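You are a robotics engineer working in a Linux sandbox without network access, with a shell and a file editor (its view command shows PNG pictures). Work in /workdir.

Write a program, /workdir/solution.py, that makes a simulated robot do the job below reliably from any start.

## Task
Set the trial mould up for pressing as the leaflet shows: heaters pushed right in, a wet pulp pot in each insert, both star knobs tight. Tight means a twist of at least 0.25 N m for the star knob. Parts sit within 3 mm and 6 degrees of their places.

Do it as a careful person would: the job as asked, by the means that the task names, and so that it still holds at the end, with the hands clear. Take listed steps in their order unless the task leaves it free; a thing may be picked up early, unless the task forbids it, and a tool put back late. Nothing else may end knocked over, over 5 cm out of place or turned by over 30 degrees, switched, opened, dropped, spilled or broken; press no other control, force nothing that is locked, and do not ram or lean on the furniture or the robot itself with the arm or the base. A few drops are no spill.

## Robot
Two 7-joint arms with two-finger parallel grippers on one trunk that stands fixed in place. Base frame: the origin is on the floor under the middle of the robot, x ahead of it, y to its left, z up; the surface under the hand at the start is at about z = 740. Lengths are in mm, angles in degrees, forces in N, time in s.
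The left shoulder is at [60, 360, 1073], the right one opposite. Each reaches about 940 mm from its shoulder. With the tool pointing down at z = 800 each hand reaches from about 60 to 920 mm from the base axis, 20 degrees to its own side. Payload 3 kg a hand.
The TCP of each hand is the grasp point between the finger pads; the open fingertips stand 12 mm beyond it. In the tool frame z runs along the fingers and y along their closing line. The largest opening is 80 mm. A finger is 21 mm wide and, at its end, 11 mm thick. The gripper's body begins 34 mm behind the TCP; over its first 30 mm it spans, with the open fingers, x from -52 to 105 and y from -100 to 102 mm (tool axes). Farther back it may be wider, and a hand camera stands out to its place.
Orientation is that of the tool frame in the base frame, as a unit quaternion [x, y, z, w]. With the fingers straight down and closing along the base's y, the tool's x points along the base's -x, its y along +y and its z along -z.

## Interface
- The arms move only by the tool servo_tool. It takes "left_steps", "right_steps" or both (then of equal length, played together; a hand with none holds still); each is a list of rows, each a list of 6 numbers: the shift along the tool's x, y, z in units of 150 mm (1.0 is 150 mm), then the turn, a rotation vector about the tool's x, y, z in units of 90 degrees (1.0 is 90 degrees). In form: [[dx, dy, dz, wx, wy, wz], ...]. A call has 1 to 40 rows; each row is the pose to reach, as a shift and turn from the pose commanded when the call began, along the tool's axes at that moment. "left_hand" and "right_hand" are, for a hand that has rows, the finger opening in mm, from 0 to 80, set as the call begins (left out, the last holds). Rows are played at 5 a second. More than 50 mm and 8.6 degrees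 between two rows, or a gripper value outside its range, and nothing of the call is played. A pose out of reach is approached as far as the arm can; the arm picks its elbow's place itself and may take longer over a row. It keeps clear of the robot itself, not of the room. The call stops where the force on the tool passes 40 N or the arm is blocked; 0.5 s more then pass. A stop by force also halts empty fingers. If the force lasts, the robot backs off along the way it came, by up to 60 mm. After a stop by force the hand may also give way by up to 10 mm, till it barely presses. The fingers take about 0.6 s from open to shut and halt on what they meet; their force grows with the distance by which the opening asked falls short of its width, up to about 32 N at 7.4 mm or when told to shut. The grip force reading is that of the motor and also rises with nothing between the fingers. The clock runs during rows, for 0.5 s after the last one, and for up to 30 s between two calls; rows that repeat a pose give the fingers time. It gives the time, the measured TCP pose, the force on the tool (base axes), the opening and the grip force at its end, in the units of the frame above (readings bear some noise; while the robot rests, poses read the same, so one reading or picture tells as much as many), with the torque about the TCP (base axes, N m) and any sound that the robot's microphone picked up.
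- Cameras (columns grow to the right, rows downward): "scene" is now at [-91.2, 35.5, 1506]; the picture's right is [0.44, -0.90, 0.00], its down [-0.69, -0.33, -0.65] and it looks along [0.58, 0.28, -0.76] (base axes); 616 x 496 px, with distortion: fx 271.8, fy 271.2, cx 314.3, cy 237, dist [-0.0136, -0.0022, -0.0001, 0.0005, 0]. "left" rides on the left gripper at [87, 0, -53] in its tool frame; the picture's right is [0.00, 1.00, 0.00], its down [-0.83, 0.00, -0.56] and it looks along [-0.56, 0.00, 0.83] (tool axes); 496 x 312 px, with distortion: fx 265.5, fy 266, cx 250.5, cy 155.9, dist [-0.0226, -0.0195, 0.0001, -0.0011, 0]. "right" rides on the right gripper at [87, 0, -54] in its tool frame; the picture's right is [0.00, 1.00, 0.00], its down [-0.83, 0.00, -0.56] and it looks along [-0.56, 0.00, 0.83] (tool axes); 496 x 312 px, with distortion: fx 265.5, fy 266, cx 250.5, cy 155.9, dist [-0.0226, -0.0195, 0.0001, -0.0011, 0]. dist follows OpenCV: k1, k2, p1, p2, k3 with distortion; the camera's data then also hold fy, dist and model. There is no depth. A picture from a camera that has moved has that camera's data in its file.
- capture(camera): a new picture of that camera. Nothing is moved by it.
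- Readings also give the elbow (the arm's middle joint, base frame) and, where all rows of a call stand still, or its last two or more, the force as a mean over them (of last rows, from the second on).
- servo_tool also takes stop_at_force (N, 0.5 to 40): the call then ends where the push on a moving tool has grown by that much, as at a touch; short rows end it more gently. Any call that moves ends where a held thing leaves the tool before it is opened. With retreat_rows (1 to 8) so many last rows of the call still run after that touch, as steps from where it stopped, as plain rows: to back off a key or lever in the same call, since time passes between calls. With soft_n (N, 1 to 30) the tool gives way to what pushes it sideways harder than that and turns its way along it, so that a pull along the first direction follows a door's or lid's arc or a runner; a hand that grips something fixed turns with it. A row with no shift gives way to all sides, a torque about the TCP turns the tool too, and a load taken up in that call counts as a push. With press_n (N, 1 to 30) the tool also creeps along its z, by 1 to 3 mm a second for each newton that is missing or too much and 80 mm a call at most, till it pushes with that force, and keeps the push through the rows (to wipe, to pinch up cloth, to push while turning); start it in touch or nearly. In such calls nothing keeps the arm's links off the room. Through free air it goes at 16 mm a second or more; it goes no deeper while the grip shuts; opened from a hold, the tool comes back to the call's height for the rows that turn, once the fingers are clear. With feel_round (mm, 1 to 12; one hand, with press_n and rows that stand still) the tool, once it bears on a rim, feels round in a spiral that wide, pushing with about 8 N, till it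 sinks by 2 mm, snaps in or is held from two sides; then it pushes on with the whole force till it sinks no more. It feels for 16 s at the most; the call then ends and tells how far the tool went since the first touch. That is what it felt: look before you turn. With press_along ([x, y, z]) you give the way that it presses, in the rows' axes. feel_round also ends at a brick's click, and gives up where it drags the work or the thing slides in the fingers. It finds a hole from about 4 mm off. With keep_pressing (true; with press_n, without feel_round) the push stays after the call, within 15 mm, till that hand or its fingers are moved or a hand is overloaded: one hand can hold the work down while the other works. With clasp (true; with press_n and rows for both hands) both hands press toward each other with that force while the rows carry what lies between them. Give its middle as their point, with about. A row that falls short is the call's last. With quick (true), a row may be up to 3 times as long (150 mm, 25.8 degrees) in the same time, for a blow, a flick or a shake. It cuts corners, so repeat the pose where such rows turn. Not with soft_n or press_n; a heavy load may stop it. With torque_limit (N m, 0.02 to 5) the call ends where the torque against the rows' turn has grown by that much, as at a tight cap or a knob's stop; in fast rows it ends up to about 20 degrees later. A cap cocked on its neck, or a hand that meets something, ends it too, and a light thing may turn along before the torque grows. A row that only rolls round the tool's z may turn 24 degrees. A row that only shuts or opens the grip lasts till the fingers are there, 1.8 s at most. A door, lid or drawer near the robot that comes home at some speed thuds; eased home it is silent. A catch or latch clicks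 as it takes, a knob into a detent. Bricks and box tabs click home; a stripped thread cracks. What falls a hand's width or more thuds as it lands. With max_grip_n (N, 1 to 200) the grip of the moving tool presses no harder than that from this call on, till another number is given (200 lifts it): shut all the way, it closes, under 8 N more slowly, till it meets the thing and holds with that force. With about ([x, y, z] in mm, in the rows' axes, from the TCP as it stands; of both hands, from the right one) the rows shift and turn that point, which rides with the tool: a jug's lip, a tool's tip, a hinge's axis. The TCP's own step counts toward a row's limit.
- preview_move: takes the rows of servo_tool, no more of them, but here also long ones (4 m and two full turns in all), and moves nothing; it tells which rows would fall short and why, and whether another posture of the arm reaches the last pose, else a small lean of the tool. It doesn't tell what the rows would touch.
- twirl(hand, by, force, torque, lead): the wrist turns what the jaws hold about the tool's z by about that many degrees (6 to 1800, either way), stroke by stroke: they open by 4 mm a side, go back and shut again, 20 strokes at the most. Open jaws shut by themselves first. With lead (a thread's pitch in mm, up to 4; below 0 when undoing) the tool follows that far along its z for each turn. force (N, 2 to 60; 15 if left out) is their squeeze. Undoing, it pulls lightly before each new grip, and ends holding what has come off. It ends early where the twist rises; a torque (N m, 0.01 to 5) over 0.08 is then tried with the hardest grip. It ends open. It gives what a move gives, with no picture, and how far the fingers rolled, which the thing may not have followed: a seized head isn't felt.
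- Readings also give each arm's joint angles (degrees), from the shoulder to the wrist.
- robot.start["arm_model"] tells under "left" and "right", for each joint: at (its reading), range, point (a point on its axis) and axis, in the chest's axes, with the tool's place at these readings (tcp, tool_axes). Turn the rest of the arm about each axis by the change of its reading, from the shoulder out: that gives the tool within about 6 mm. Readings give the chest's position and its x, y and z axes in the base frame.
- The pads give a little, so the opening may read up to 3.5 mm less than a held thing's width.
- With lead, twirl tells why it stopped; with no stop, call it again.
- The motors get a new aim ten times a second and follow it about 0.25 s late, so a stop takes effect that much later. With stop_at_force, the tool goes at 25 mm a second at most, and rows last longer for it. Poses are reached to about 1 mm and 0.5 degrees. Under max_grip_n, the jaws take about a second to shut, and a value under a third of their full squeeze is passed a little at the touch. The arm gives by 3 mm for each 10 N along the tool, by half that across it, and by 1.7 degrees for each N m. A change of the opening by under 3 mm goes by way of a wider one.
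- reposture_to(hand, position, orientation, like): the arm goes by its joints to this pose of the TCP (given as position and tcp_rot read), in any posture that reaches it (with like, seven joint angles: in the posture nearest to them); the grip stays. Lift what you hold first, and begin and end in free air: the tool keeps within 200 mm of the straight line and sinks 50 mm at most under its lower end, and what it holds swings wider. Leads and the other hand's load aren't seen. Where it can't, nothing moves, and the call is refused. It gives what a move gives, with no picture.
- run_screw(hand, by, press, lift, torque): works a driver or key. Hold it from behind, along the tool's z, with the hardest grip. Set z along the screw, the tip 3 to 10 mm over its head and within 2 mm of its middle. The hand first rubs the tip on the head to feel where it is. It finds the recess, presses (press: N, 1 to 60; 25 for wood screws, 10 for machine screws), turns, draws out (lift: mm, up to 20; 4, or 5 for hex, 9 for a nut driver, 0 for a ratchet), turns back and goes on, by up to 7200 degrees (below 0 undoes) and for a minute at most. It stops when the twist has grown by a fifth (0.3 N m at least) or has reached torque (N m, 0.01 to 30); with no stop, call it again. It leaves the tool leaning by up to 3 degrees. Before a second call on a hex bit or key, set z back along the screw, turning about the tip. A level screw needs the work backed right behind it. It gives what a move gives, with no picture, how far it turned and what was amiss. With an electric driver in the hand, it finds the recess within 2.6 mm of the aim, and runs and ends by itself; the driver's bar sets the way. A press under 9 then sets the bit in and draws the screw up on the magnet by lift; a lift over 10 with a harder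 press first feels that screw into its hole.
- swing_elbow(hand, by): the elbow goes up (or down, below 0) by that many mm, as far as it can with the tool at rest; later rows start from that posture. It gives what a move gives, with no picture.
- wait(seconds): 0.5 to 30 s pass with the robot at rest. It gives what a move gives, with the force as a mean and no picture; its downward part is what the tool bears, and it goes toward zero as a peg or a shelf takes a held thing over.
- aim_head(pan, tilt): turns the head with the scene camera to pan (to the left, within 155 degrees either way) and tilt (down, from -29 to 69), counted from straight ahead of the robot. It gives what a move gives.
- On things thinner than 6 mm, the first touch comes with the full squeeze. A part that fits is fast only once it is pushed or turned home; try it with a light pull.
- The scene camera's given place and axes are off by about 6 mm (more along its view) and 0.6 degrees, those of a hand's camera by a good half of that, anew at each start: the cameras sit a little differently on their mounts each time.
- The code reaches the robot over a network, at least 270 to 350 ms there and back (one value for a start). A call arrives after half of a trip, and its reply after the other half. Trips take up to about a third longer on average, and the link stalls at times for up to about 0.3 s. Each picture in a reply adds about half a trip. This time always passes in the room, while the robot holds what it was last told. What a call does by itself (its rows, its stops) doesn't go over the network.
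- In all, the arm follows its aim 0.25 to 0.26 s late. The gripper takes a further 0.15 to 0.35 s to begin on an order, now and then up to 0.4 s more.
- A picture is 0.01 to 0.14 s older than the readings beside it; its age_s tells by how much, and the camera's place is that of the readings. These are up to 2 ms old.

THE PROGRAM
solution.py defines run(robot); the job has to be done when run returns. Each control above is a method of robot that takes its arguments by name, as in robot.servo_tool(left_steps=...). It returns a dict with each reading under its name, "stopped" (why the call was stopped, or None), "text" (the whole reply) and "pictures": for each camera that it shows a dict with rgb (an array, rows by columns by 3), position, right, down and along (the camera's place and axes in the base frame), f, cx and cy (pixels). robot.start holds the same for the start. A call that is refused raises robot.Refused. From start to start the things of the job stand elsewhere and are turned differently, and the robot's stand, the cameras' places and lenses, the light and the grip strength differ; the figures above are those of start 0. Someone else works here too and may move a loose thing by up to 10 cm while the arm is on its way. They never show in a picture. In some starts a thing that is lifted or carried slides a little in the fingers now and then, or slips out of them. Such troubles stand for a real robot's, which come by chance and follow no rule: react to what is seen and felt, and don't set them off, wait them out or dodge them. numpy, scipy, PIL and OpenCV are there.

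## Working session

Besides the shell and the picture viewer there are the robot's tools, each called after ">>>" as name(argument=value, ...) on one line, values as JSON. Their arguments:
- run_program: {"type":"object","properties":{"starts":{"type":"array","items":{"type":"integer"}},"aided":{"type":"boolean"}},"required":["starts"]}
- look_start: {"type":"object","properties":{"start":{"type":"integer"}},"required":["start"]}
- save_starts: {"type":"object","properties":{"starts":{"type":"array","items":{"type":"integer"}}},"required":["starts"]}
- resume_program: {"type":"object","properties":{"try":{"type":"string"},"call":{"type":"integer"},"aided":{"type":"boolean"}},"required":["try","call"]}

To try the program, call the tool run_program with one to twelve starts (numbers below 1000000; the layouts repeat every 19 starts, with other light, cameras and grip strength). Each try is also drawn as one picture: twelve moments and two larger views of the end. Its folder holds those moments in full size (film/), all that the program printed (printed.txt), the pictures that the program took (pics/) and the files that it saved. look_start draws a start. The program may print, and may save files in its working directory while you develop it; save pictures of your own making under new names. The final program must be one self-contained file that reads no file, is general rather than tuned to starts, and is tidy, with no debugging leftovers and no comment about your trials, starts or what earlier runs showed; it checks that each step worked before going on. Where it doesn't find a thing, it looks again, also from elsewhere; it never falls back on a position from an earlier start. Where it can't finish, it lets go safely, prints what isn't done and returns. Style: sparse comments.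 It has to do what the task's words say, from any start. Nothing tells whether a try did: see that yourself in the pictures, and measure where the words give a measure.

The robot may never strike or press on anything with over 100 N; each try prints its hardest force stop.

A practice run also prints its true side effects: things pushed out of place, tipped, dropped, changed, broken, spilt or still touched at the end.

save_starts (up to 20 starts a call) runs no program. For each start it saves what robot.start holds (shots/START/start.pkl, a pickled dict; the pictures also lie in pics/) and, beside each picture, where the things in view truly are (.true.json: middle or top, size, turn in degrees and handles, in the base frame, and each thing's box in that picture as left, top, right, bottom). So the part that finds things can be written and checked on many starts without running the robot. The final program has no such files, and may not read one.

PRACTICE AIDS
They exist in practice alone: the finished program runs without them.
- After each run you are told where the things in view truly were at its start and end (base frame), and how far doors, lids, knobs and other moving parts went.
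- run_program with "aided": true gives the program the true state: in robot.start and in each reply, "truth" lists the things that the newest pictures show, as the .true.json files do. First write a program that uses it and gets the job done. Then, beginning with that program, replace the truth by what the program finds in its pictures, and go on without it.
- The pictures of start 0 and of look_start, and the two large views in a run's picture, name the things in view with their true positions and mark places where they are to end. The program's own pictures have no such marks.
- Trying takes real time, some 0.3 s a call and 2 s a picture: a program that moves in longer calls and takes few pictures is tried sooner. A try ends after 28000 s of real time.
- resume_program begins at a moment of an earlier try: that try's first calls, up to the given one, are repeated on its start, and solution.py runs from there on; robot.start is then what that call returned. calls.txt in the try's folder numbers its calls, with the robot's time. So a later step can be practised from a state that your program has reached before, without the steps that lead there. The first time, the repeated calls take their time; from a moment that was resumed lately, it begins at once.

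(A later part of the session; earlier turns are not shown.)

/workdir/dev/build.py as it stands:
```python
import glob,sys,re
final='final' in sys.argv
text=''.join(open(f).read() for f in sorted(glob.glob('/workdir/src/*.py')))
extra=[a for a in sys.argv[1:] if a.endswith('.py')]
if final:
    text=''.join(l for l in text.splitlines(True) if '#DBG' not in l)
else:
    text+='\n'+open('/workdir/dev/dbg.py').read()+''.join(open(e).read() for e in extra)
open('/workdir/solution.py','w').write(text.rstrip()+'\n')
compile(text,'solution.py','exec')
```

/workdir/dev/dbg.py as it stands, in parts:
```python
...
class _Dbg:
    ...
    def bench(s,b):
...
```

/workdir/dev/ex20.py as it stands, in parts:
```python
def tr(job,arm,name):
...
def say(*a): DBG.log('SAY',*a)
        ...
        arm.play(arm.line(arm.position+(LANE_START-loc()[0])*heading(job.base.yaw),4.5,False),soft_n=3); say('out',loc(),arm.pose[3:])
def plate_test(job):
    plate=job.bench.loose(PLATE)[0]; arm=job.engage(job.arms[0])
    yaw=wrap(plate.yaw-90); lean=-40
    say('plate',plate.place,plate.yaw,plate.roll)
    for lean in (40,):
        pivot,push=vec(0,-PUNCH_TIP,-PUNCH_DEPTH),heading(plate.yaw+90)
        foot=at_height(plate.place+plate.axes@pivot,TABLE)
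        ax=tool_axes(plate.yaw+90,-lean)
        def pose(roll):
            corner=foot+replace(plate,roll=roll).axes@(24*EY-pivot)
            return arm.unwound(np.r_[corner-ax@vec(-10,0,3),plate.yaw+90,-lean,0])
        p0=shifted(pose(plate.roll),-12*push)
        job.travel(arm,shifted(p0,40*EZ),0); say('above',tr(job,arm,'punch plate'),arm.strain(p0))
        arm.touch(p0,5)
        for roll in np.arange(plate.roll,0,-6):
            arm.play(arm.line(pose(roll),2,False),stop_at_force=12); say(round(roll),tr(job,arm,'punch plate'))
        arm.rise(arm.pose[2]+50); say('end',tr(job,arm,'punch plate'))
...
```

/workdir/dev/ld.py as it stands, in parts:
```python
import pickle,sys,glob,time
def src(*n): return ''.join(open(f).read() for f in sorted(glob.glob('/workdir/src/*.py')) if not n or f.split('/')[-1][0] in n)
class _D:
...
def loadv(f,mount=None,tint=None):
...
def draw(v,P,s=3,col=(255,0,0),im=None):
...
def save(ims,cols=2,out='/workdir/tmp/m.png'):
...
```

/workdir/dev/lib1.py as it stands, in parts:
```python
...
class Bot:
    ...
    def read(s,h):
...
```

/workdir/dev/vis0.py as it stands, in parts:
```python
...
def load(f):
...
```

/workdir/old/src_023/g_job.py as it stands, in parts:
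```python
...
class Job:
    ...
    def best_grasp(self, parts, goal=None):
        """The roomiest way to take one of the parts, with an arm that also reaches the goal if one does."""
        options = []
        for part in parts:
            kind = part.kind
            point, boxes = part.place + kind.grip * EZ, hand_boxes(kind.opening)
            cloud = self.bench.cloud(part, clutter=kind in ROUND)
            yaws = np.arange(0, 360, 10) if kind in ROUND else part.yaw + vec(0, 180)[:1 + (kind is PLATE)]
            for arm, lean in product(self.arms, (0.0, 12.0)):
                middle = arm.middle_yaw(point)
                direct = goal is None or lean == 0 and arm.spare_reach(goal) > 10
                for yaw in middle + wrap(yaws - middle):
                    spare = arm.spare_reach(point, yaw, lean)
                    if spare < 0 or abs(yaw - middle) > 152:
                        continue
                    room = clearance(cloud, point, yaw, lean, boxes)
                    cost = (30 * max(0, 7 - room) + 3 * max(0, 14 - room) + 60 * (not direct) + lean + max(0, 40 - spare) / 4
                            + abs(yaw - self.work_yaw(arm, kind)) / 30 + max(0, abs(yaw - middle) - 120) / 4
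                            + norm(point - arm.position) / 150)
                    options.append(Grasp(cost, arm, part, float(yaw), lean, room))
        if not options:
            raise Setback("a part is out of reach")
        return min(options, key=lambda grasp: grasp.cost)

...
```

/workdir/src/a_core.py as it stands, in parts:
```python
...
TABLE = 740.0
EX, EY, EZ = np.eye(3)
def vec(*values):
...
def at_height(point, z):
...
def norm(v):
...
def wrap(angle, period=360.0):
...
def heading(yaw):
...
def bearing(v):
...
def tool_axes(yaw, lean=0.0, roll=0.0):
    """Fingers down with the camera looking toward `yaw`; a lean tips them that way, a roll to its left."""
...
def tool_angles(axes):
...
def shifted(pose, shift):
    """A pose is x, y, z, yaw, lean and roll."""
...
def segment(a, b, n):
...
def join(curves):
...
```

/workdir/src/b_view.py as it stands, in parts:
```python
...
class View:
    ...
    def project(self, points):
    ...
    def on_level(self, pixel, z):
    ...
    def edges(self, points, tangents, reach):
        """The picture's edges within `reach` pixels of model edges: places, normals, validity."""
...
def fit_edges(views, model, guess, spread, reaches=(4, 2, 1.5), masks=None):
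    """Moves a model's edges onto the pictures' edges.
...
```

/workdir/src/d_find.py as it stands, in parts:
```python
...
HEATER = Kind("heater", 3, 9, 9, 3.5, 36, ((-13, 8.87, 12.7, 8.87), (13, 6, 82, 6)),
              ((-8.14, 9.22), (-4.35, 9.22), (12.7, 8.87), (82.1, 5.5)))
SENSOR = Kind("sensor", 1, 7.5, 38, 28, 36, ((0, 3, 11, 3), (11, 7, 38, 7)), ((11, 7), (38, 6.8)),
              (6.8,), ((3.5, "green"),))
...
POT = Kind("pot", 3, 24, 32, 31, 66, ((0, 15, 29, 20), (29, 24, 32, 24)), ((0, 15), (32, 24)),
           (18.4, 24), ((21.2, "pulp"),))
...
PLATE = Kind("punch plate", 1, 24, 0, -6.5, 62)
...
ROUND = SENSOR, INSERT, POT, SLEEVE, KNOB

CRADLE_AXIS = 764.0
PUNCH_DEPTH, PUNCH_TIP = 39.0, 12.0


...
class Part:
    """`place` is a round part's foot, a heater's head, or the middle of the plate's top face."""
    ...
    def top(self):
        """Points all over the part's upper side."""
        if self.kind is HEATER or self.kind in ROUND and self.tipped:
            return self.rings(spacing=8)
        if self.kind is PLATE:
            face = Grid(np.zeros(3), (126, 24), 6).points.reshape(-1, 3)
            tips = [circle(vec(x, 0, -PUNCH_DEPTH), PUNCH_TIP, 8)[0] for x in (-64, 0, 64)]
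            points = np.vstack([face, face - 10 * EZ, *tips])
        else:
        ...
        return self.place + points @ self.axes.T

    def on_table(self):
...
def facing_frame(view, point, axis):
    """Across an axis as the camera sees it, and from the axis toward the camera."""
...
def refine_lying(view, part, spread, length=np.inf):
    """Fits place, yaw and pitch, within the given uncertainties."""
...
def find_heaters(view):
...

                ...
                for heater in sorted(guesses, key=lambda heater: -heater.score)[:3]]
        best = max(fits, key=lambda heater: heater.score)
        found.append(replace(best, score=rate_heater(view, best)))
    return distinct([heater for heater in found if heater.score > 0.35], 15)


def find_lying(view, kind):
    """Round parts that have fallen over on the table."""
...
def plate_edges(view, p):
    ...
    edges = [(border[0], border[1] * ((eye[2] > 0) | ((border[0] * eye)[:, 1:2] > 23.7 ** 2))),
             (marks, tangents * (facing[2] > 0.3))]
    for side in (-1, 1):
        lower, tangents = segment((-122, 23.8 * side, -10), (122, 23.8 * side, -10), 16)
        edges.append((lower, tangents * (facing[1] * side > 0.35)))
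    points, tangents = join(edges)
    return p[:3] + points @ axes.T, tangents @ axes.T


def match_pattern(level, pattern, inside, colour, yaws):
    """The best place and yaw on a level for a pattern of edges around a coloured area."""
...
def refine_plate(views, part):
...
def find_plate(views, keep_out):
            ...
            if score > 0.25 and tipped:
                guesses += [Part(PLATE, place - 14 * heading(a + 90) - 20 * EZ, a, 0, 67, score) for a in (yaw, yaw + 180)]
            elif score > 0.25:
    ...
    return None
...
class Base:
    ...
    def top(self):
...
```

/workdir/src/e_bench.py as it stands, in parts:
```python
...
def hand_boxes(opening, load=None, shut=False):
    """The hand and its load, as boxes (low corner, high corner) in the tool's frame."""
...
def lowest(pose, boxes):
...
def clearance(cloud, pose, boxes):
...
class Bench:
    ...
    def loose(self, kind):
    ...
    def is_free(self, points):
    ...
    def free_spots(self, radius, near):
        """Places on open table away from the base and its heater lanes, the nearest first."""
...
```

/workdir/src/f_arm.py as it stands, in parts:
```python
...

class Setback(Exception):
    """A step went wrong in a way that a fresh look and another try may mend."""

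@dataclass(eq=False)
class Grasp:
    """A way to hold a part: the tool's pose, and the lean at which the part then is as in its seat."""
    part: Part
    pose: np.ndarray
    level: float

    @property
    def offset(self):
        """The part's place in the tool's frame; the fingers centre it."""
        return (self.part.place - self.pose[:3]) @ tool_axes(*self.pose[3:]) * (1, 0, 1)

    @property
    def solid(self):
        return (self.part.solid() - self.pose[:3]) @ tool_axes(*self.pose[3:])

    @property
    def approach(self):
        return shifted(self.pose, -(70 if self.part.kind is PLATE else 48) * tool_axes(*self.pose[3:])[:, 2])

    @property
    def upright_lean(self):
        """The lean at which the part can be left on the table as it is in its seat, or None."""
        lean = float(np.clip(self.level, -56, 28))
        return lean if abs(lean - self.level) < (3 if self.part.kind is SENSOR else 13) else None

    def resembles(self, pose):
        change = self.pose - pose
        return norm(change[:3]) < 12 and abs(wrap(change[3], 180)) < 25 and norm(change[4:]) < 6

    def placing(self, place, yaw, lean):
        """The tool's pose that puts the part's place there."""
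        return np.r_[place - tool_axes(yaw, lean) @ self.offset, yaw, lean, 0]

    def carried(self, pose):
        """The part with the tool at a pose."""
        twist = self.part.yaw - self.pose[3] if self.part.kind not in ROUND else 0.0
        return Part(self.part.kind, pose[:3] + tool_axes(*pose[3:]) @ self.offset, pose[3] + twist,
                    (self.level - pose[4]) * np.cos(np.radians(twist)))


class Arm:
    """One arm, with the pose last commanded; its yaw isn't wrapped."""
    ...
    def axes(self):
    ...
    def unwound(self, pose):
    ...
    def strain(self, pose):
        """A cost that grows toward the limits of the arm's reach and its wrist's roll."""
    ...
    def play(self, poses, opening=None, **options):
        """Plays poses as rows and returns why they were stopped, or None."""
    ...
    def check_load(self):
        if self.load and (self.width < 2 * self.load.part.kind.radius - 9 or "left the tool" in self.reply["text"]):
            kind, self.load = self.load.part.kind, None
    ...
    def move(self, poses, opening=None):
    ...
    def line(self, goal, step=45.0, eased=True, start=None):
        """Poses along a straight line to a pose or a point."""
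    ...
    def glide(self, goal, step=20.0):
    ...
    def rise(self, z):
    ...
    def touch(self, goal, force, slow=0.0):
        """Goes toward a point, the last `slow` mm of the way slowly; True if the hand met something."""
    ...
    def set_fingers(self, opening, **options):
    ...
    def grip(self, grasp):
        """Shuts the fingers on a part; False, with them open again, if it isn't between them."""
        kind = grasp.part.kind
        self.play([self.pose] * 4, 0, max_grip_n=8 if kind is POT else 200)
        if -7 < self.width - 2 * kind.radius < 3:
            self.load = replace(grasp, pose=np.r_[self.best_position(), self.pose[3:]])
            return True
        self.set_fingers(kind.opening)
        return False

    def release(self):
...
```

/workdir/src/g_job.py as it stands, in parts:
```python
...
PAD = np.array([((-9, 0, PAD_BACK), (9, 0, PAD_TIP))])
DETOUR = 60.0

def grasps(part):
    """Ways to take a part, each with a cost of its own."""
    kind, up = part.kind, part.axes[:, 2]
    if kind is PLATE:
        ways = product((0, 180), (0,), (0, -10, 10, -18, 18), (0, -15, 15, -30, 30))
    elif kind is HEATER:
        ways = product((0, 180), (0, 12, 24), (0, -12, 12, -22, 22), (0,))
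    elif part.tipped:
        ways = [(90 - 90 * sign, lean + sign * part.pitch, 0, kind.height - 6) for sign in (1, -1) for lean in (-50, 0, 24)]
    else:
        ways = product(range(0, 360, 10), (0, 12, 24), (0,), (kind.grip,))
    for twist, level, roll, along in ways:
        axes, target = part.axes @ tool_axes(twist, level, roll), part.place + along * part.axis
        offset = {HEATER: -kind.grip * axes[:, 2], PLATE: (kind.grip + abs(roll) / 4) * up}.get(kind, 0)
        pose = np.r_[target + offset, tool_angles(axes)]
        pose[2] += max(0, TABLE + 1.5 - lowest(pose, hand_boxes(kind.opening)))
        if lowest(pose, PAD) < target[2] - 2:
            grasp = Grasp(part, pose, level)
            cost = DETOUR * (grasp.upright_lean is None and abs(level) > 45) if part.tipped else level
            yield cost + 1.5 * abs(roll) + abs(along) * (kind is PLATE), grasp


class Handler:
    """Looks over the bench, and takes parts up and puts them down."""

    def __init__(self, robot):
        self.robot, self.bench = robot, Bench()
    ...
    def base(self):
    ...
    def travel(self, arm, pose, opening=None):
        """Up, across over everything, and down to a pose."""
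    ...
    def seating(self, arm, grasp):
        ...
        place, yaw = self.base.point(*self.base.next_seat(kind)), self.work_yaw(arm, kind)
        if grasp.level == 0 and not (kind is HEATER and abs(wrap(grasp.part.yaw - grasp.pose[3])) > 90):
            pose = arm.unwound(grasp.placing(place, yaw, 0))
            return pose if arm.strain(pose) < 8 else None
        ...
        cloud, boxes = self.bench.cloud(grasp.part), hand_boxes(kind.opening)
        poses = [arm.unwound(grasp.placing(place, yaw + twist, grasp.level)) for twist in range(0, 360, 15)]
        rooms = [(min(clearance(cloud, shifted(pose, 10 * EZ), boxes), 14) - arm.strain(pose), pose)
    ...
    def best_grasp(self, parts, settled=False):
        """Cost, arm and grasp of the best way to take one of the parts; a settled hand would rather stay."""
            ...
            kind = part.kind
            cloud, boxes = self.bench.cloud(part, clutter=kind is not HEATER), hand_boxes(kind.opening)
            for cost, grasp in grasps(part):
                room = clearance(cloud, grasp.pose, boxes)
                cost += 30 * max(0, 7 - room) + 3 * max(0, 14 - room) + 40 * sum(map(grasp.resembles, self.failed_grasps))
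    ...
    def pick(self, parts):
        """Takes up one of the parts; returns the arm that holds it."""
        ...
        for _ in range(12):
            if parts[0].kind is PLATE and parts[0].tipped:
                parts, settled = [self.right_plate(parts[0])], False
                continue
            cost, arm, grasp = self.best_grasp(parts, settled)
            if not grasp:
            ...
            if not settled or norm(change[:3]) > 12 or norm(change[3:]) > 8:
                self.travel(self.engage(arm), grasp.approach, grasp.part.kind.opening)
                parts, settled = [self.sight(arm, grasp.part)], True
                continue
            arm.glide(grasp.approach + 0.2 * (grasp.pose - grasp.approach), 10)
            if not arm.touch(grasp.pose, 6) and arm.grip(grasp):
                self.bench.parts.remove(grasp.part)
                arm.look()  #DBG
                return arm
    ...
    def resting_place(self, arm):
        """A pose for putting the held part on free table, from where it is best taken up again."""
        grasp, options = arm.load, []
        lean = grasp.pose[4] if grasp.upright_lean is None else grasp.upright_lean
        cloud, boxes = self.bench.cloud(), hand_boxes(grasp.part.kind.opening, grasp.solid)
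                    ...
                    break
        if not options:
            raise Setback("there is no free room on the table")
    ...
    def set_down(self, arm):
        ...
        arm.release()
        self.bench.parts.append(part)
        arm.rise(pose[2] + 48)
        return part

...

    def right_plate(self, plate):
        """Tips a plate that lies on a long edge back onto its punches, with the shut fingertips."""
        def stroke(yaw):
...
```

```bash
cd /workdir && cat > tmp/p2.py <<'E'
exec(open('/workdir/dev/ld.py').read()); exec(src())
np.set_printoptions(precision=1,suppress=True)
ims=[]
for f in sorted(glob.glob('runs/024_start32/v2*.pkl')+glob.glob('runs/024_start20/v*.pkl')+glob.glob('runs/024_start35/v*.pkl')):
    d=pickle.load(open(f,'rb'))
    ts=[t for t in d['truth'] or [] if t['name']=='punch plate' and t['tilt']>50 and norm((vec(*t['centre'])-d['aim'][0])[:2])<50 and d['aim'][0][2]<960]
    if not ts: continue
    t=ts[0]
    if abs(wrap(d['aim'][2]-t['yaw'],180))>30: continue
    v=loadv(f); best=None
    for yaw in (t['yaw'],t['yaw']+180):
        p=Part(PLATE,vec(0,0,0),yaw,0,t['tilt']); p.place=vec(*t['centre'])+19.5*p.axes[:,2]
        q=refine_plate([v],p)
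        if best is None or q.score>best[1].score: best=p,q
    p,q=best
    print(f[5:],d['aim'][0],round(d['aim'][2]),'score %.2f'%q.score,q.place-p.place,round(q.roll),(v.eye-p.place)@p.axes)
    P,T=plate_edges(v,np.r_[p.place,p.yaw,p.pitch,p.roll])
    if len(ims)<4 and (not ims or np.random.rand()<0.3): ims.append(draw(v,P[T.any(1)],1.8))
save(ims,2)
E
python3 tmp/p2.py | head -30
```

```text
024_start20/v101.pkl [651.  670.3 842.5] -83 score 0.78 [-0.4  0.4 -0.6] 65 [-112.8  134.3   12.5]
024_start20/v103.pkl [647.4 670.9 842.5] -84 score 0.67 [-0.1  0.2 -0.5] 65 [-112.8  129.8   25. ]
024_start32/v203.pkl [668.3  99.7 842.5] -90 score 0.37 [-1.   1.1 -0.4] 65 [-59.3 128.1  45.3]
024_start32/v204.pkl [668.3  99.7 952.5] -90 score 0.75 [-0.9  0.2 -0.1] 65 [-59.8 229.1  90.8]
024_start32/v206.pkl [674.4  99.4 843.6] -90 score 0.80 [ 0.5  1.  -0.4] 66 [-61.2 117.   66.7]
024_start32/v208.pkl [708.6 129.2 842.5] -90 score 0.61 [-0.4  1.3 -0.4] 65 [-91.1 135.5  29.6]
024_start32/v210.pkl [720.3 128.5 842.5] -90 score 0.69 [-0.3  1.9 -0.5] 65 [-89.1 129.2  41.6]
024_start32/v212.pkl [745.6 130.3 842.5] -90 score 0.83 [-1.6  2.1 -0.5] 65 [-91.  135.7  29.5]
024_start32/v214.pkl [756.2 130.3 842.5] -90 score 0.80 [ 0.4  1.6 -0.6] 65 [-90.4 136.7  30.4]
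024_start32/v229.pkl [767.5 129.5 842.5] -89 score 0.78 [-0.4  2.2 -0.5] 65 [-89.9 136.2  32. ]
024_start32/v231.pkl [782.2 131.1 842.5] -88 score 0.69 [-1.5  1.8 -0.5] 65 [-90.5 136.7  30.4]
024_start32/v233.pkl [793.4 131.5 842.5] -88 score 0.69 [ 0.1  1.5 -0.5] 66 [-90.  142.8  32.1]
024_start32/v235.pkl [802.3 132.6 842.5] -88 score 0.78 [-0.2  1.3 -0.4] 65 [-90.8 148.3  35.9]
024_start35/v131.pkl [ 523.4 -144.7  842.5] -90 score 0.58 [ 0.2  1.9 -0.6] 65 [-75.1 128.1  24.8]
024_start35/v132.pkl [ 523.4 -144.7  952.5] -90 score 0.43 [-1.4  2.8 -0.1] 65 [-76.1 228.   71.3]
024_start35/v147.pkl [ 539.6 -145.   842.5] -88 score 0.60 [ 0.2  1.2 -0.5] 66 [-74.3 127.9  25.1]
024_start35/v149.pkl [ 545.5 -142.9  843.9] -85 score 0.82 [-0.9  0.8 -0.6] 65 [-87.4 118.7  47.8]
024_start35/v151.pkl [ 568.  -141.1  843.9] -81 score 0.39 [-0.2  2.  -0.7] 66 [-85.5 121.6  41. ]
024_start35/v152.pkl [ 568.  -141.1  953.9] -81 score 0.77 [ 0.   0.8 -0.2] 65 [-85.  221.2  88.4]
024_start35/v154.pkl [ 577.7 -140.   843.9] -81 score 0.37 [-0.7  2.  -0.6] 66 [-84.1 120.6  43.1]
024_start35/v155.pkl [ 577.7 -140.   953.9] -81 score 0.72 [-0.6 -0.1 -0.1] 65 [-84.8 220.3  90.3]
024_start35/v157.pkl [ 589.8 -138.7  843.9] -81 score 0.29 [-1.   0.6 -0.4] 65 [-84.8 119.   45.9]
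024_start35/v158.pkl [ 589.8 -138.7  953.9] -81 score 0.72 [-0.3  1.8 -0.4] 66 [-85.1 220.1  92.5]
024_start35/v160.pkl [ 609.6 -135.8  843.9] 101 score 0.59 [-0.1  0.  -0.5] 65 [109.2 120.6  44.1]
024_start35/v161.pkl [ 609.6 -135.8  953.9] 101 score 0.88 [-0.7  0.7 -0. ] 65 [106.8 219.6  90.9]
024_start35/v176.pkl [ 611.4 -134.7  843.9] 102 score 0.64 [ 0.6 -0.4 -0.6] 66 [109.  121.6  40.8]
024_start35/v177.pkl [ 611.4 -134.7  953.9] 102 score 0.87 [ 0.5 -0.2 -0.3] 65 [109.5 220.3  87.6]
024_start35/v192.pkl [ 611.1 -134.5  843.9] 102 score 0.75 [-1.2 -0.3 -0.6] 66 [108.2 120.   44.4]
024_start35/v193.pkl [ 611.1 -134.5  953.9] 102 score 0.85 [ 0.1 -0.3 -0.3] 65 [106.6 220.4  89.7]
024_start35/v195.pkl [ 613.1 -133.9  843.9] 103 score 0.62 [ 0.1 -0.3 -0.6] 66 [107.7 118.4  46. ]
```

View /workdir/tmp/m.png

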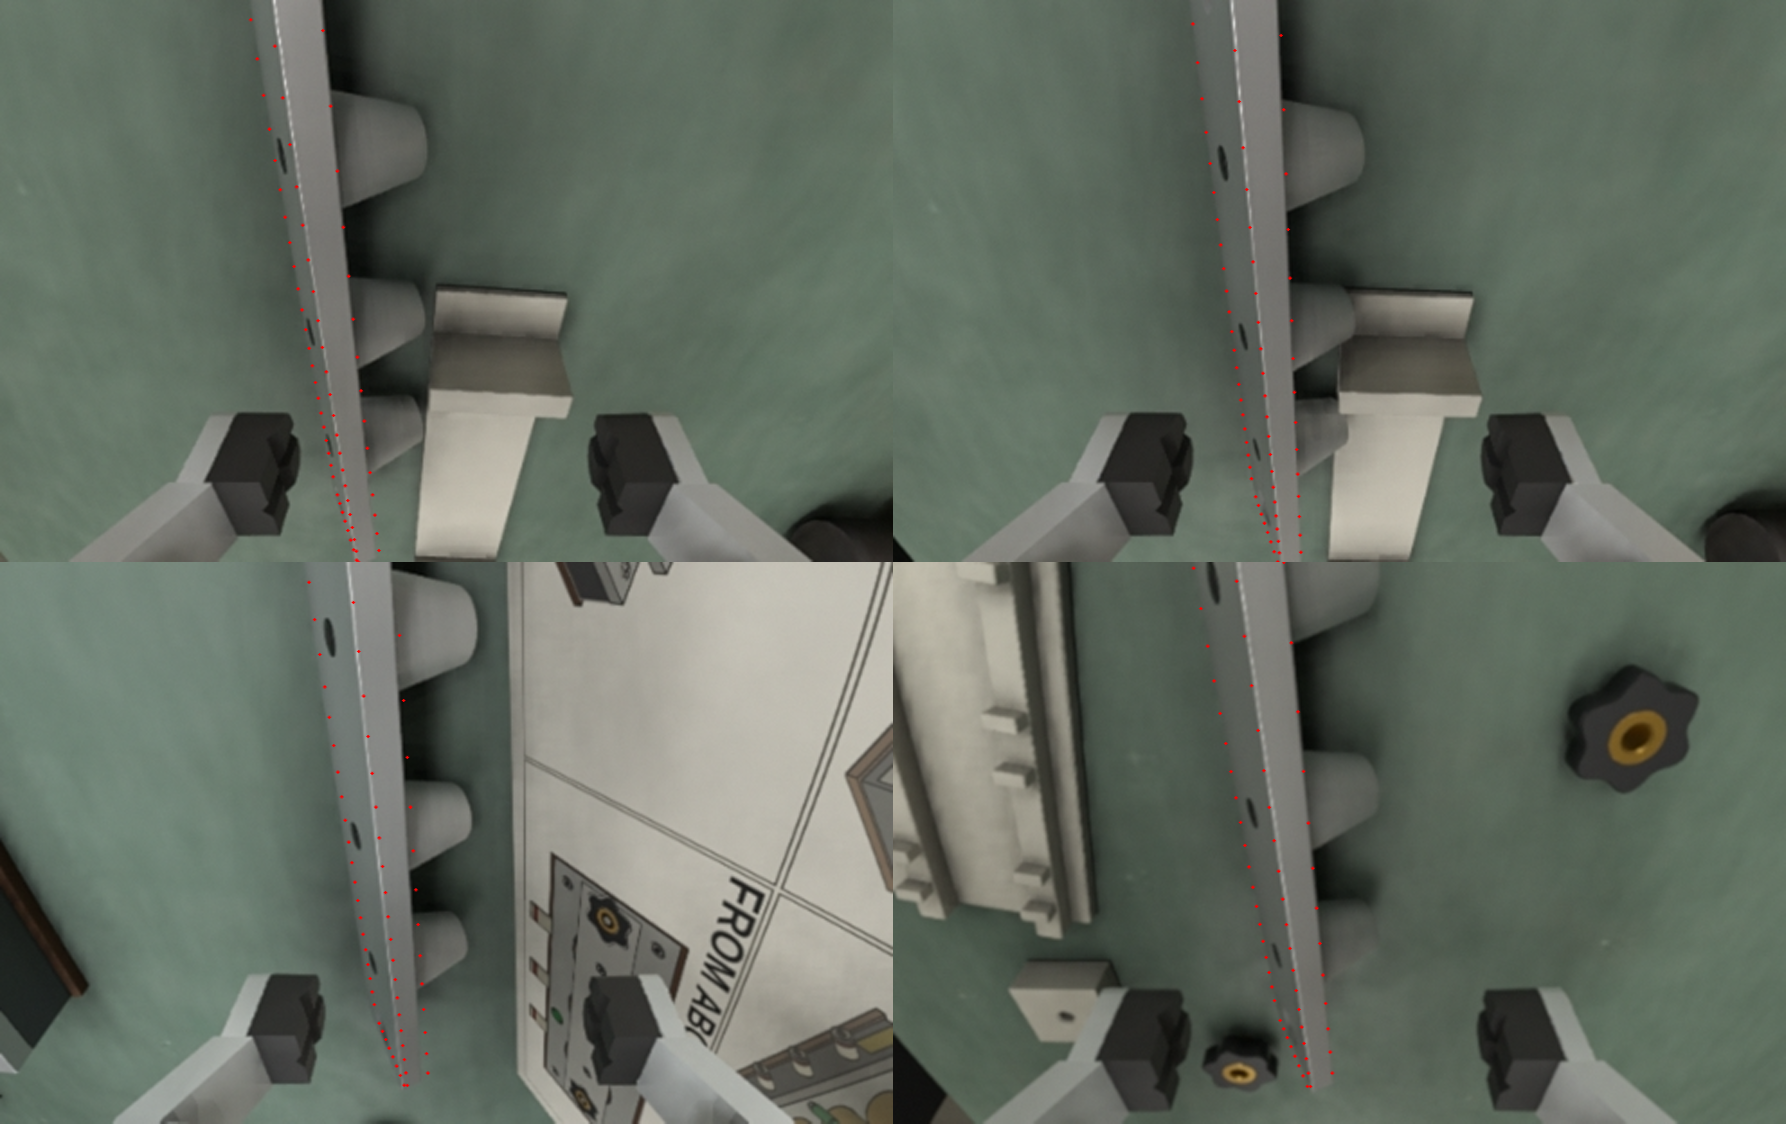

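```bash
cd /workdir && cat > dev/ed.py <<'E'
def sub(f,a,b):
    f='/workdir/src/'+{'a':'a_core','b':'b_view','c':'c_calib','d':'d_find','e':'e_bench','f':'f_arm','g':'g_job'}[f]+'.py'
    s=open(f).read(); assert s.count(a)==1,(f,a,s.count(a)); open(f,'w').write(s.replace(a,b))
def cut(f,a,b,new=''):
    f='/workdir/src/'+{'a':'a_core','b':'b_view','c':'c_calib','d':'d_find','e':'e_bench','f':'f_arm','g':'g_job'}[f]+'.py'
    s=open(f).read(); assert s.count(a)==1,(f,a,s.count(a)); i=s.index(a); j=s.index(b,i+len(a)) if b else len(s); open(f,'w').write(s[:i]+new+s[j:])
E
cat > tmp/p3.py <<'E'
exec(open('/workdir/dev/ld.py').read()); exec(src())
np.set_printoptions(precision=2,suppress=True)
out=[]
for r,n in [('024_start20',101),('024_start32',203),('024_start32',208),('024_start32',233),('024_start35',131),('024_start35',157),('024_start35',160),('024_start35',192)]:
    v=loadv(f'runs/{r}/v{n:03d}.pkl'); t=[t for t in v.truth if t['name']=='punch plate'][0]
    qs=[]
    for yaw in (t['yaw'],t['yaw']+180):
        p=Part(PLATE,vec(0,0,0),yaw,0,t['tilt']); p.place=vec(*t['centre'])+19.5*p.axes[:,2]; qs.append(refine_plate([v],p))
    q=max(qs,key=lambda q:q.score)
    def model(view,a):
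        E=[]
        for x in (-64,0,64):
            c=q.place+q.axes@vec(x+a[2],0,0); side,front=facing_frame(view,c,q.axes[:,2])
            for s in (-1,1): E.append(segment(c-20*q.axes[:,2]+s*a[0]*side,c-34*q.axes[:,2]+s*a[1]*side,6))
        return join(E)
    print(fit_edges([v],model,(15,12.5,0),5.0,(5,3,1.5)))
E
python3 tmp/p3.py
```

```text
(array([15.19, 11.49, -1.13]), np.float64(0.9444444444444444), 34)
(array([15.36, 11.96,  1.18]), np.float64(0.76), 19)
(array([15.39, 11.96,  0.49]), np.float64(0.9722222222222222), 35)
(array([15.16, 11.86, -0.21]), np.float64(0.8064516129032258), 25)
(array([15.75, 12.02,  1.3 ]), np.float64(0.7333333333333333), 22)
(array([15.19, 12.28,  0.41]), np.float64(0.6), 18)
(array([15.52, 12.15, -0.07]), np.float64(0.7222222222222222), 26)
(array([15.21, 12.04,  0.52]), np.float64(0.75), 27)
```

```bash
cd /workdir && cat > tmp/e1.py <<'E'
exec(open('/workdir/dev/ed.py').read())
sub('d','PUNCH_DEPTH, PUNCH_TIP = 39.0, 12.0','PUNCHES, PUNCH_DEPTH, PUNCH_TIP = (-64, 0, 64), 39.0, 10.5')
sub('d','for x in (-64, 0, 64)]\n            points','for x in PUNCHES]\n            points')
sub('d','(marks, tangents * (facing[2] > 0.3))]','(marks, tangents * (facing[2] > 0.45))]')
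sub('d','''        edges.append((lower, tangents * (facing[1] * side > 0.35)))
''','''        edges.append((lower, tangents * (facing[1] * side > 0.35)))
        for x in PUNCHES:
            out = side * heading(bearing(eye - x * EX) + 90)
            flank, tangents = segment(vec(x, 0, -20) + 15.3 * out, vec(x, 0, -34) + 12 * out, 6)
            edges.append((flank, tangents * (abs(eye[1]) > 1.8 * abs(eye[2]))))
''')
sub('d','a, 0, 67, score)','a, 0, 65, score)')
sub('d','''        best = max(fits, key=lambda heater: heater.score)
''','''        best = max(fits, key=lambda heater: heater.score)
        for z, pitch in HEATER_RESTS if close else ():
            if abs(best.place[2] - z) < 4.5 and abs(best.pitch - pitch) < 4:
                place = view.on_level(view.project(best.place), z)
                best = refine_lying(view, Part(HEATER, place, best.yaw, pitch), (3, 3, 0.1, 3, 0.1))
''')
sub('d','CRADLE_AXIS = 764.0\n','CRADLE_AXIS = 764.0\nHEATER_RESTS = (CRADLE_AXIS, 0.0), (TABLE + 9, 2.0)  # height and pitch, in the cradle and on the table\n')
cut('f','@dataclass(eq=False)\nclass Grasp','class Arm:','''@dataclass(eq=False)
class Grasp:
    """A way to hold a part: the tool's pose, and the lean and roll at which the part then is as in its seat."""
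    part: Part
    pose: np.ndarray
    level: float
    bank: float = 0.0

    @property
    def width(self):
        return EDGE_PINCH if abs(self.bank) > 45 else 2 * self.part.kind.radius

    @property
    def offset(self):
        """The part's place in the tool's frame; the fingers centre it."""
        return (self.part.place - self.pose[:3]) @ tool_axes(*self.pose[3:]) * (1, self.bank != 0, 1)

    @property
    def solid(self):
        return (self.part.solid() - self.pose[:3]) @ tool_axes(*self.pose[3:])

    @property
    def approach(self):
        return shifted(self.pose, -(70 if self.part.kind is PLATE else 48) * tool_axes(*self.pose[3:])[:, 2])

    @property
    def upright_lean(self):
        """The lean at which the part can be left on the table as it is in its seat, or None."""
        lean = float(np.clip(self.level, -56, 28))
        return lean if abs(lean - self.level) < (3 if self.part.kind is SENSOR else 13) else None

    def resembles(self, pose):
        change = self.pose - pose
        return norm(change[:3]) < 12 and abs(wrap(change[3], 180)) < 25 and norm(change[4:]) < 6

    def placing(self, place, *angles):
        """The tool's pose that puts the part's place there."""
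        return np.r_[place - tool_axes(*angles) @ self.offset, angles]

    def carried(self, pose):
        """The part with the tool at a pose."""
        twist = self.part.yaw - self.pose[3] if self.part.kind not in ROUND else 0.0
        tilt = vec(self.level - pose[4], pose[5] - self.bank) * np.cos(np.radians(twist))
        return Part(self.part.kind, pose[:3] + tool_axes(*pose[3:]) @ self.offset, pose[3] + twist, *tilt)


''')
sub('f','''class Setback''','''EDGE_PINCH = 13.0  # the opening at which the fingers hold the plate's long edge


class Setback''')
sub('f','self.width < 2 * self.load.part.kind.radius - 9','self.width < self.load.width - 9')
sub('f','if -7 < self.width - 2 * kind.radius < 3:','if -7 < self.width - grasp.width < 3:')
cut('g','def grasps(part):','class Handler','''def grasps(part):
    """Ways to take a part, each with a cost of its own."""
    kind = part.kind
    if kind is PLATE and part.tipped:
        ways = [(90 - 90 * sign, 0, -57 * sign, along) for sign in (1, -1) for along in (0, -30, 30)]
    elif kind is PLATE:
        ways = product((0, 180), (0,), (0, -18, 18), (0, -15, 15, -30, 30))
    elif kind is HEATER:
        ways = product((0, 180), (0, 12, 24), (0, -12, 12, -22, 22), (0,))
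    elif part.tipped:
        ways = [(90 - 90 * sign, lean + sign * part.pitch, 0, kind.height - 6) for sign in (1, -1) for lean in (-50, 0, 24)]
    else:
        ways = product(range(0, 360, 10), (0, 12, 24), (0,), (kind.grip,))
    for twist, level, roll, along in ways:
        axes, target = part.axes @ tool_axes(twist, level, roll), part.place + along * part.axis
        if kind is PLATE:
            target += part.axes @ (vec(0, 25.3, -1.8) if part.tipped else (kind.grip + abs(roll) / 4) * EZ)
        pose = np.r_[target - kind.grip * axes[:, 2] * (kind is HEATER), tool_angles(axes)]
        pose[2] += max(0, TABLE + 1.5 - lowest(pose, hand_boxes(kind.opening)))
        if lowest(pose, PAD) < target[2] - 2:
            grasp = Grasp(part, pose, level, roll * (kind is PLATE))
            cost = DETOUR * (grasp.upright_lean is None and abs(level) > 45) if part.tipped else level
            yield cost + (abs(along) if kind is PLATE else 1.5 * abs(roll)), grasp


''')
sub('g','''        if grasp.level == 0 and not (kind is HEATER and abs(wrap(grasp.part.yaw - grasp.pose[3])) > 90):
            pose = arm.unwound(grasp.placing(place, yaw, 0))''','''        if grasp.level == grasp.bank == 0 and not (kind is HEATER and abs(wrap(grasp.part.yaw - grasp.pose[3])) > 90):
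            pose = arm.unwound(grasp.placing(place, yaw, 0, 0))''')
sub('g','grasp.placing(place, yaw + twist, grasp.level))','grasp.placing(place, yaw + twist, grasp.level, 0))')
sub('g','clutter=kind is not HEATER)','clutter=kind in ROUND)')
sub('g','''            if parts[0].kind is PLATE and parts[0].tipped:
                parts, settled = [self.right_plate(parts[0])], False
                continue
''','')
sub('g','''            if not arm.touch(grasp.pose, 6) and arm.grip(grasp):
''','''            arm.touch(grasp.pose, 6)
            if norm(arm.position - grasp.pose[:3]) < 6.5 and arm.grip(grasp):
''')
cut('g','        lean = grasp.pose[4] if grasp.upright_lean','        if not options:','''        tilt = grasp.pose[4] if grasp.upright_lean is None else grasp.upright_lean, np.clip(grasp.bank, -42, 42)
        cloud, boxes = self.bench.cloud(), hand_boxes(grasp.part.kind.opening, grasp.solid)
        near = at_height(0.7 * self.base.centre + 0.3 * arm.position, TABLE)
        for spot, twist in product(self.bench.free_spots(grasp.part.kind.radius, near)[::5], (0, 45, -45, 90, -90, 135, -135, 180)):
            part = grasp.carried(np.r_[spot, arm.pose[3] + twist, tilt]).on_table()
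            pose = arm.unwound(grasp.placing(part.place, arm.pose[3] + twist, *tilt))
            if arm.strain(pose) < 3 and self.bench.is_free(part.top()) and clearance(cloud, pose, boxes) > 12:
                part = part if part.tipped else replace(part, pitch=0.0, roll=0.0).on_table()
                options.append((self.best_grasp([part])[0], len(options), pose, part))
                if options[-1][0] < 20 + DETOUR * part.tipped * (part.kind is not SENSOR) or len(options) == 60:
                    break
''')
sub('g','''        self.bench.parts.append(part)
        arm.rise(pose[2] + 48)
''','''        self.bench.parts.append(part)
        arm.glide(arm.position - 36 * arm.axes[:, 2] + 12 * EZ)
''')
cut('g','\n    def right_plate','\n\n# -----')
E
python3 tmp/e1.py && sed -i 's/t\[.tilt.\])/t["tilt"])/' tmp/p2.py && python3 tmp/p2.py | cut -c1-100 | awk '{print $1, $(NF-9),$(NF-8),$(NF-7),$(NF-6),$(NF-5)}' | head -30 | grep -o "0\.[0-9][0-9]" | tr '\n' ' '; python3 tmp/smoke.py 027_start34 024_start20 020_start24 024_start35 024_start32
```

```text
0.91 0.88 0.64 0.70 0.50 0.87 0.83 0.94 0.92 0.91 0.87 0.90 0.91 0.79 0.73 0.86 0.69 0.70 0.73 0.60 0.67 0.62 0.68 0.75 0.82 0.76 0.82 0.80 0.80 0.72 027_start34 rebuild 23.9 [505. 150.   0.] 15
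 jut -64.0 0 jut 0.0 0 jut 64.0 0
   punch plate [659. 443. 765.] 75 0.2 65.9 cost 63 left [ 647.  446.  787. -105.    0.   -9.] 0 0.01
024_start20 rebuild 25.3 [604. 200.   0.] 15
 jut -64.0 0 jut 0.0 0 jut 64.0 0
   heater [541. -75. 764.] 36 0.0 0.0 cost 13 right [541. -75. 767.  36.  -0.   0.] 0 0.04
   heater [ 575. -122.  764.] 35 0.0 0.0 cost 12 right [ 575. -122.  767.   35.   -0.    0.] 0 0.04
   sleeve [739. -94. 740.] 0 0.0 0.0 cost 78 right [739. -94. 770.  60.  12.   0.] 12 0.38
      rest [680. -32. 770.  15.  12.   0.] [680. -32. 740.] 15 8 0.9
   star knob [ 827. -117.  740.] 0 0.0 0.0 cost 97 right [ 827. -117.  757.   80.   24.    0.] 24 0.35
      rest [ 664. -160.  757.  125.   24.    0.] [ 664. -160.  740.] 125 1 0.6
   punch plate [612. 634. 765.] -82 0.3 66.7 cost 100 left [619. 665. 788. -82.  -0.  10.] 0 0.01
020_start24 rebuild 22.8 [555. 250.   0.] 15
 jut -64.0 0 jut 0.0 0 jut 64.0 0
   heater [379. -13. 764.] -10 -0.0 0.0 cost 12 right [379. -13. 767. -10.   0.   0.] 0 0.03
   sensor [672.  97. 740.] 0 0.0 0.0 cost 21 left [672.  97. 768. -20.  -0.   0.] 0 0.51
   punch plate [726. 520. 764.] 81 -0.0 69.9 cost 63 left [715. 522. 787. -99.  -0. -13.] 0 0.01
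024_start35 rebuild 14.8 [505. 150.   0.] 15
 jut -64.0 0 jut 0.0 0 jut 64.0 0
   punch plate [617. 127. 779.] -88 0.2 -0.5 cost 67 left [617. 127. 777. -88.  -0. -19.] 0 0.05
      rest [648. 432. 777. -88.   0. -18.] [648. 432. 779.] -88 2 0.2
024_start32 rebuild 16.9 [504. 150.   0.] 15
 jut -64.0 19 jut 0.0 0 jut 64.0 0
   heater [309.  27. 764.] 17 0.0 0.0 cost 12 right [309.  27. 767.  17.  -0.   0.] 0 0.04
   punch plate [646. 512. 777.] -76 -0.4 0.8 cost 3 left [646. 512. 770. -76.   0.   1.] 0 0.03
```

```bash
cd /workdir && cat > tmp/e2.py <<'E'
exec(open('/workdir/dev/ed.py').read())
sub('f','''    @property
    def width(self):
        return EDGE_PINCH if abs(self.bank) > 45 else 2 * self.part.kind.radius
''','''    @property
    def by_edge(self):
        return abs(self.bank) > 45

    @property
    def width(self):
        return 13.0 if self.by_edge else 2 * self.part.kind.radius

    @property
    def opening(self):
        return 34.0 if self.by_edge else self.part.kind.opening
''')
sub('f','''EDGE_PINCH = 13.0  # the opening at which the fingers hold the plate's long edge


''','')
sub('f','''        kind = grasp.part.kind
        self.play([self.pose] * 4, 0, max_grip_n=8 if kind is POT else 200)''','''        self.play([self.pose] * 4, 0, max_grip_n=8 if grasp.part.kind is POT else 200)''')
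sub('f','''        self.set_fingers(kind.opening)
        return False''','''        self.set_fingers(grasp.opening)
        return False''')
sub('g','''            cloud, boxes = self.bench.cloud(part, clutter=kind in ROUND), hand_boxes(kind.opening)
''','''            cloud = self.bench.cloud(part, clutter=kind in ROUND)
''')
sub('g','room = clearance(cloud, grasp.pose, boxes)','room = clearance(cloud, grasp.pose, hand_boxes(grasp.opening))')
sub('g','grasp.approach, grasp.part.kind.opening)','grasp.approach, grasp.opening)')
sub('g','''            arm.glide(grasp.approach + 0.2 * (grasp.pose - grasp.approach), 10)
''','''            arm.move(arm.line(grasp.approach + 0.2 * (grasp.pose - grasp.approach), 10), grasp.opening)
''')
s=open('/workdir/dev/ex20.py').read()
i=s.index('def plate_test'); j=s.index('def run')
s=s[:i]+'''def plate_test(job):
    arm=job.pick(job.bench.loose(PLATE)); say('held',tr(job,arm,'punch plate'),arm.width)
    arm.rise(arm.pose[2]+30); say('lifted',tr(job,arm,'punch plate'),arm.width)
    pose,part=job.resting_place(arm); say('rest',pose,part.place,part.yaw)
    job.travel(arm,shifted(pose,18*EZ)); say('above',tr(job,arm,'punch plate'),arm.width)
    arm.touch(shifted(pose,-6*EZ),3,slow=12); say('down',tr(job,arm,'punch plate'),arm.width)
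    arm.release(); say('open',tr(job,arm,'punch plate'),arm.reply['text'][-300:])
    job.bench.parts.append(part)
    arm.glide(arm.position - 36 * arm.axes[:, 2] + 12 * EZ); say('away',tr(job,arm,'punch plate'))
    arm=job.pick([part]); say('again',tr(job,arm,'punch plate'),arm.width)
'''+s[j:]
open('/workdir/dev/ex20.py','w').write(s)
E
python3 tmp/e2.py && python3 dev/build.py dev/ex20.py
```

```text
(no output)
```

>>> run_program(starts=[34,35], aided=true)

```text
start 34: the program crashed; ended at 138 s after 69 calls; force stops 0; side effects: none; picture: runs/028_start34/film.png
truly, at the start (base frame, mm): cartridge heater middle [362.0, -31.0, 764.0], turned -82.0 degrees; cavity insert middle [387.0, 268.0, 760.0], turned -56.0 degrees; wet pulp pot middle [489.0, 377.0, 756.0], turned 51.0 degrees; cartridge heater middle [369.0, -89.0, 764.0], turned -82.0 degrees; cavity insert middle [372.0, 380.0, 760.0], turned -144.0 degrees; wet pulp pot middle [421.0, 472.0, 756.0], turned 160.0 degrees; cartridge heater middle [377.0, -146.0, 764.0], turned -82.0 degrees; cavity insert middle [511.0, 646.0, 760.0], turned 128.0 degrees; wet pulp pot middle [417.0, 585.0, 756.0], turned 10.0 degrees; heat sensor middle [660.0, 5.0, 759.0], turned 6.0 degrees; punch plate middle [642.0, 447.0, 758.0], turned -105.0 degrees; stop sleeve middle [709.0, -184.0, 758.0], turned -125.0 degrees; stop sleeve middle [580.0, -56.0, 758.0], turned -150.0 degrees; star knob middle [485.0, -220.0, 749.0], turned 162.0 degrees; star knob middle [551.0, -241.0, 749.0], turned 121.0 degrees; mould base middle [505.0, 150.0, 794.0], turned -90.0 degrees
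truly, at the end (base frame, mm): cartridge heater middle [362.0, -31.0, 764.0], turned -82.0 degrees; cavity insert middle [387.0, 268.0, 760.0], turned -56.0 degrees; wet pulp pot middle [489.0, 377.0, 756.0], turned 51.0 degrees; cartridge heater middle [369.0, -89.0, 764.0], turned -82.0 degrees; cavity insert middle [372.0, 380.0, 760.0], turned -144.0 degrees; wet pulp pot middle [421.0, 472.0, 756.0], turned 160.0 degrees; cartridge heater middle [377.0, -146.0, 764.0], turned -82.0 degrees; cavity insert middle [511.0, 646.0, 760.0], turned 128.0 degrees; wet pulp pot middle [417.0, 585.0, 756.0], turned 10.0 degrees; heat sensor middle [660.0, 5.0, 759.0], turned 6.0 degrees; punch plate middle [642.0, 447.0, 758.0], turned -105.0 degrees; stop sleeve middle [709.0, -184.0, 758.0], turned -125.0 degrees; stop sleeve middle [580.0, -56.0, 758.0], turned -150.0 degrees; star knob middle [485.0, -220.0, 749.0], turned 162.0 degrees; star knob middle [551.0, -241.0, 749.0], turned 121.0 degrees; white plate rest middle [570.0, 450.0, 758.0], turned -90.0 degrees
Traceback (most recent call last):
  File "solution.py", line 1722, in run
    (plate_test if p and p[0].tipped else heater_test)(job)
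    ~~~~~~~~~~~~~~~~~~~~~~~~~~~~~~~~~~~~~~~~~~~~~~~~~~^^^^^
  File "solution.py", line 1710, in plate_test
    arm=job.pick(job.bench.loose(PLATE)); say('held',tr(job,arm,'punch plate'),arm.width)
  File "solution.py", line 1378, in pick
    raise Setback(f"the {parts[0].kind.name} can't be taken up")
<run_path>.Setback: the punch plate can't be taken up

start 35: the program ran to its end; ended at 234 s after 84 calls; force stops 0; side effects: mo heater0 is still touched; picture: runs/028_start35/film.png
truly, at the start (base frame, mm): cartridge heater middle [399.0, -58.0, 764.0], turned -103.0 degrees; cavity insert middle [336.0, 330.0, 760.0], turned -113.0 degrees; wet pulp pot middle [463.0, 352.0, 756.0], turned -136.0 degrees; cartridge heater middle [385.0, -115.0, 764.0], turned -103.0 degrees; cavity insert middle [337.0, 440.0, 760.0], turned 22.0 degrees; wet pulp pot middle [476.0, 438.0, 756.0], turned -64.0 degrees; cartridge heater middle [372.0, -171.0, 764.0], turned -103.0 degrees; cavity insert middle [476.0, 523.0, 760.0], turned 83.0 degrees; wet pulp pot middle [486.0, 650.0, 756.0], turned 76.0 degrees; heat sensor middle [438.0, -366.0, 759.0], turned -95.0 degrees; punch plate middle [618.0, 127.0, 760.0], turned -88.0 degrees; stop sleeve middle [676.0, -185.0, 758.0], turned 128.0 degrees; stop sleeve middle [555.0, -195.0, 758.0], turned -107.0 degrees; star knob middle [470.0, -309.0, 749.0], turned 104.0 degrees; star knob middle [616.0, -124.0, 749.0], turned -140.0 degrees; mould base middle [505.0, 150.0, 794.0], turned -90.0 degrees
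truly, at the end (base frame, mm): cartridge heater middle [391.0, 90.0, 777.0], turned -85.0 degrees; cavity insert middle [336.0, 330.0, 760.0], turned -113.0 degrees; wet pulp pot middle [463.0, 352.0, 756.0], turned -136.0 degrees; cartridge heater middle [385.0, -116.0, 764.0], turned -103.0 degrees; cavity insert middle [337.0, 440.0, 760.0], turned 22.0 degrees; wet pulp pot middle [476.0, 438.0, 756.0], turned -64.0 degrees; cartridge heater middle [372.0, -172.0, 764.0], turned -103.0 degrees; cavity insert middle [476.0, 523.0, 760.0], turned 83.0 degrees; wet pulp pot middle [486.0, 650.0, 756.0], turned 76.0 degrees; heat sensor middle [438.0, -366.0, 759.0], turned -95.0 degrees; punch plate middle [618.0, 127.0, 760.0], turned -88.0 degrees; stop sleeve middle [555.0, -195.0, 758.0], turned -107.0 degrees; star knob middle [470.0, -309.0, 749.0], turned 104.0 degrees; mould base middle [505.0, 150.0, 794.0], turned -90.0 degrees; white heater cradle middle [388.0, -116.0, 752.0], turned -103.0 degrees; white sensor block middle [395.0, -260.0, 749.0], turned -90.0 degrees
```

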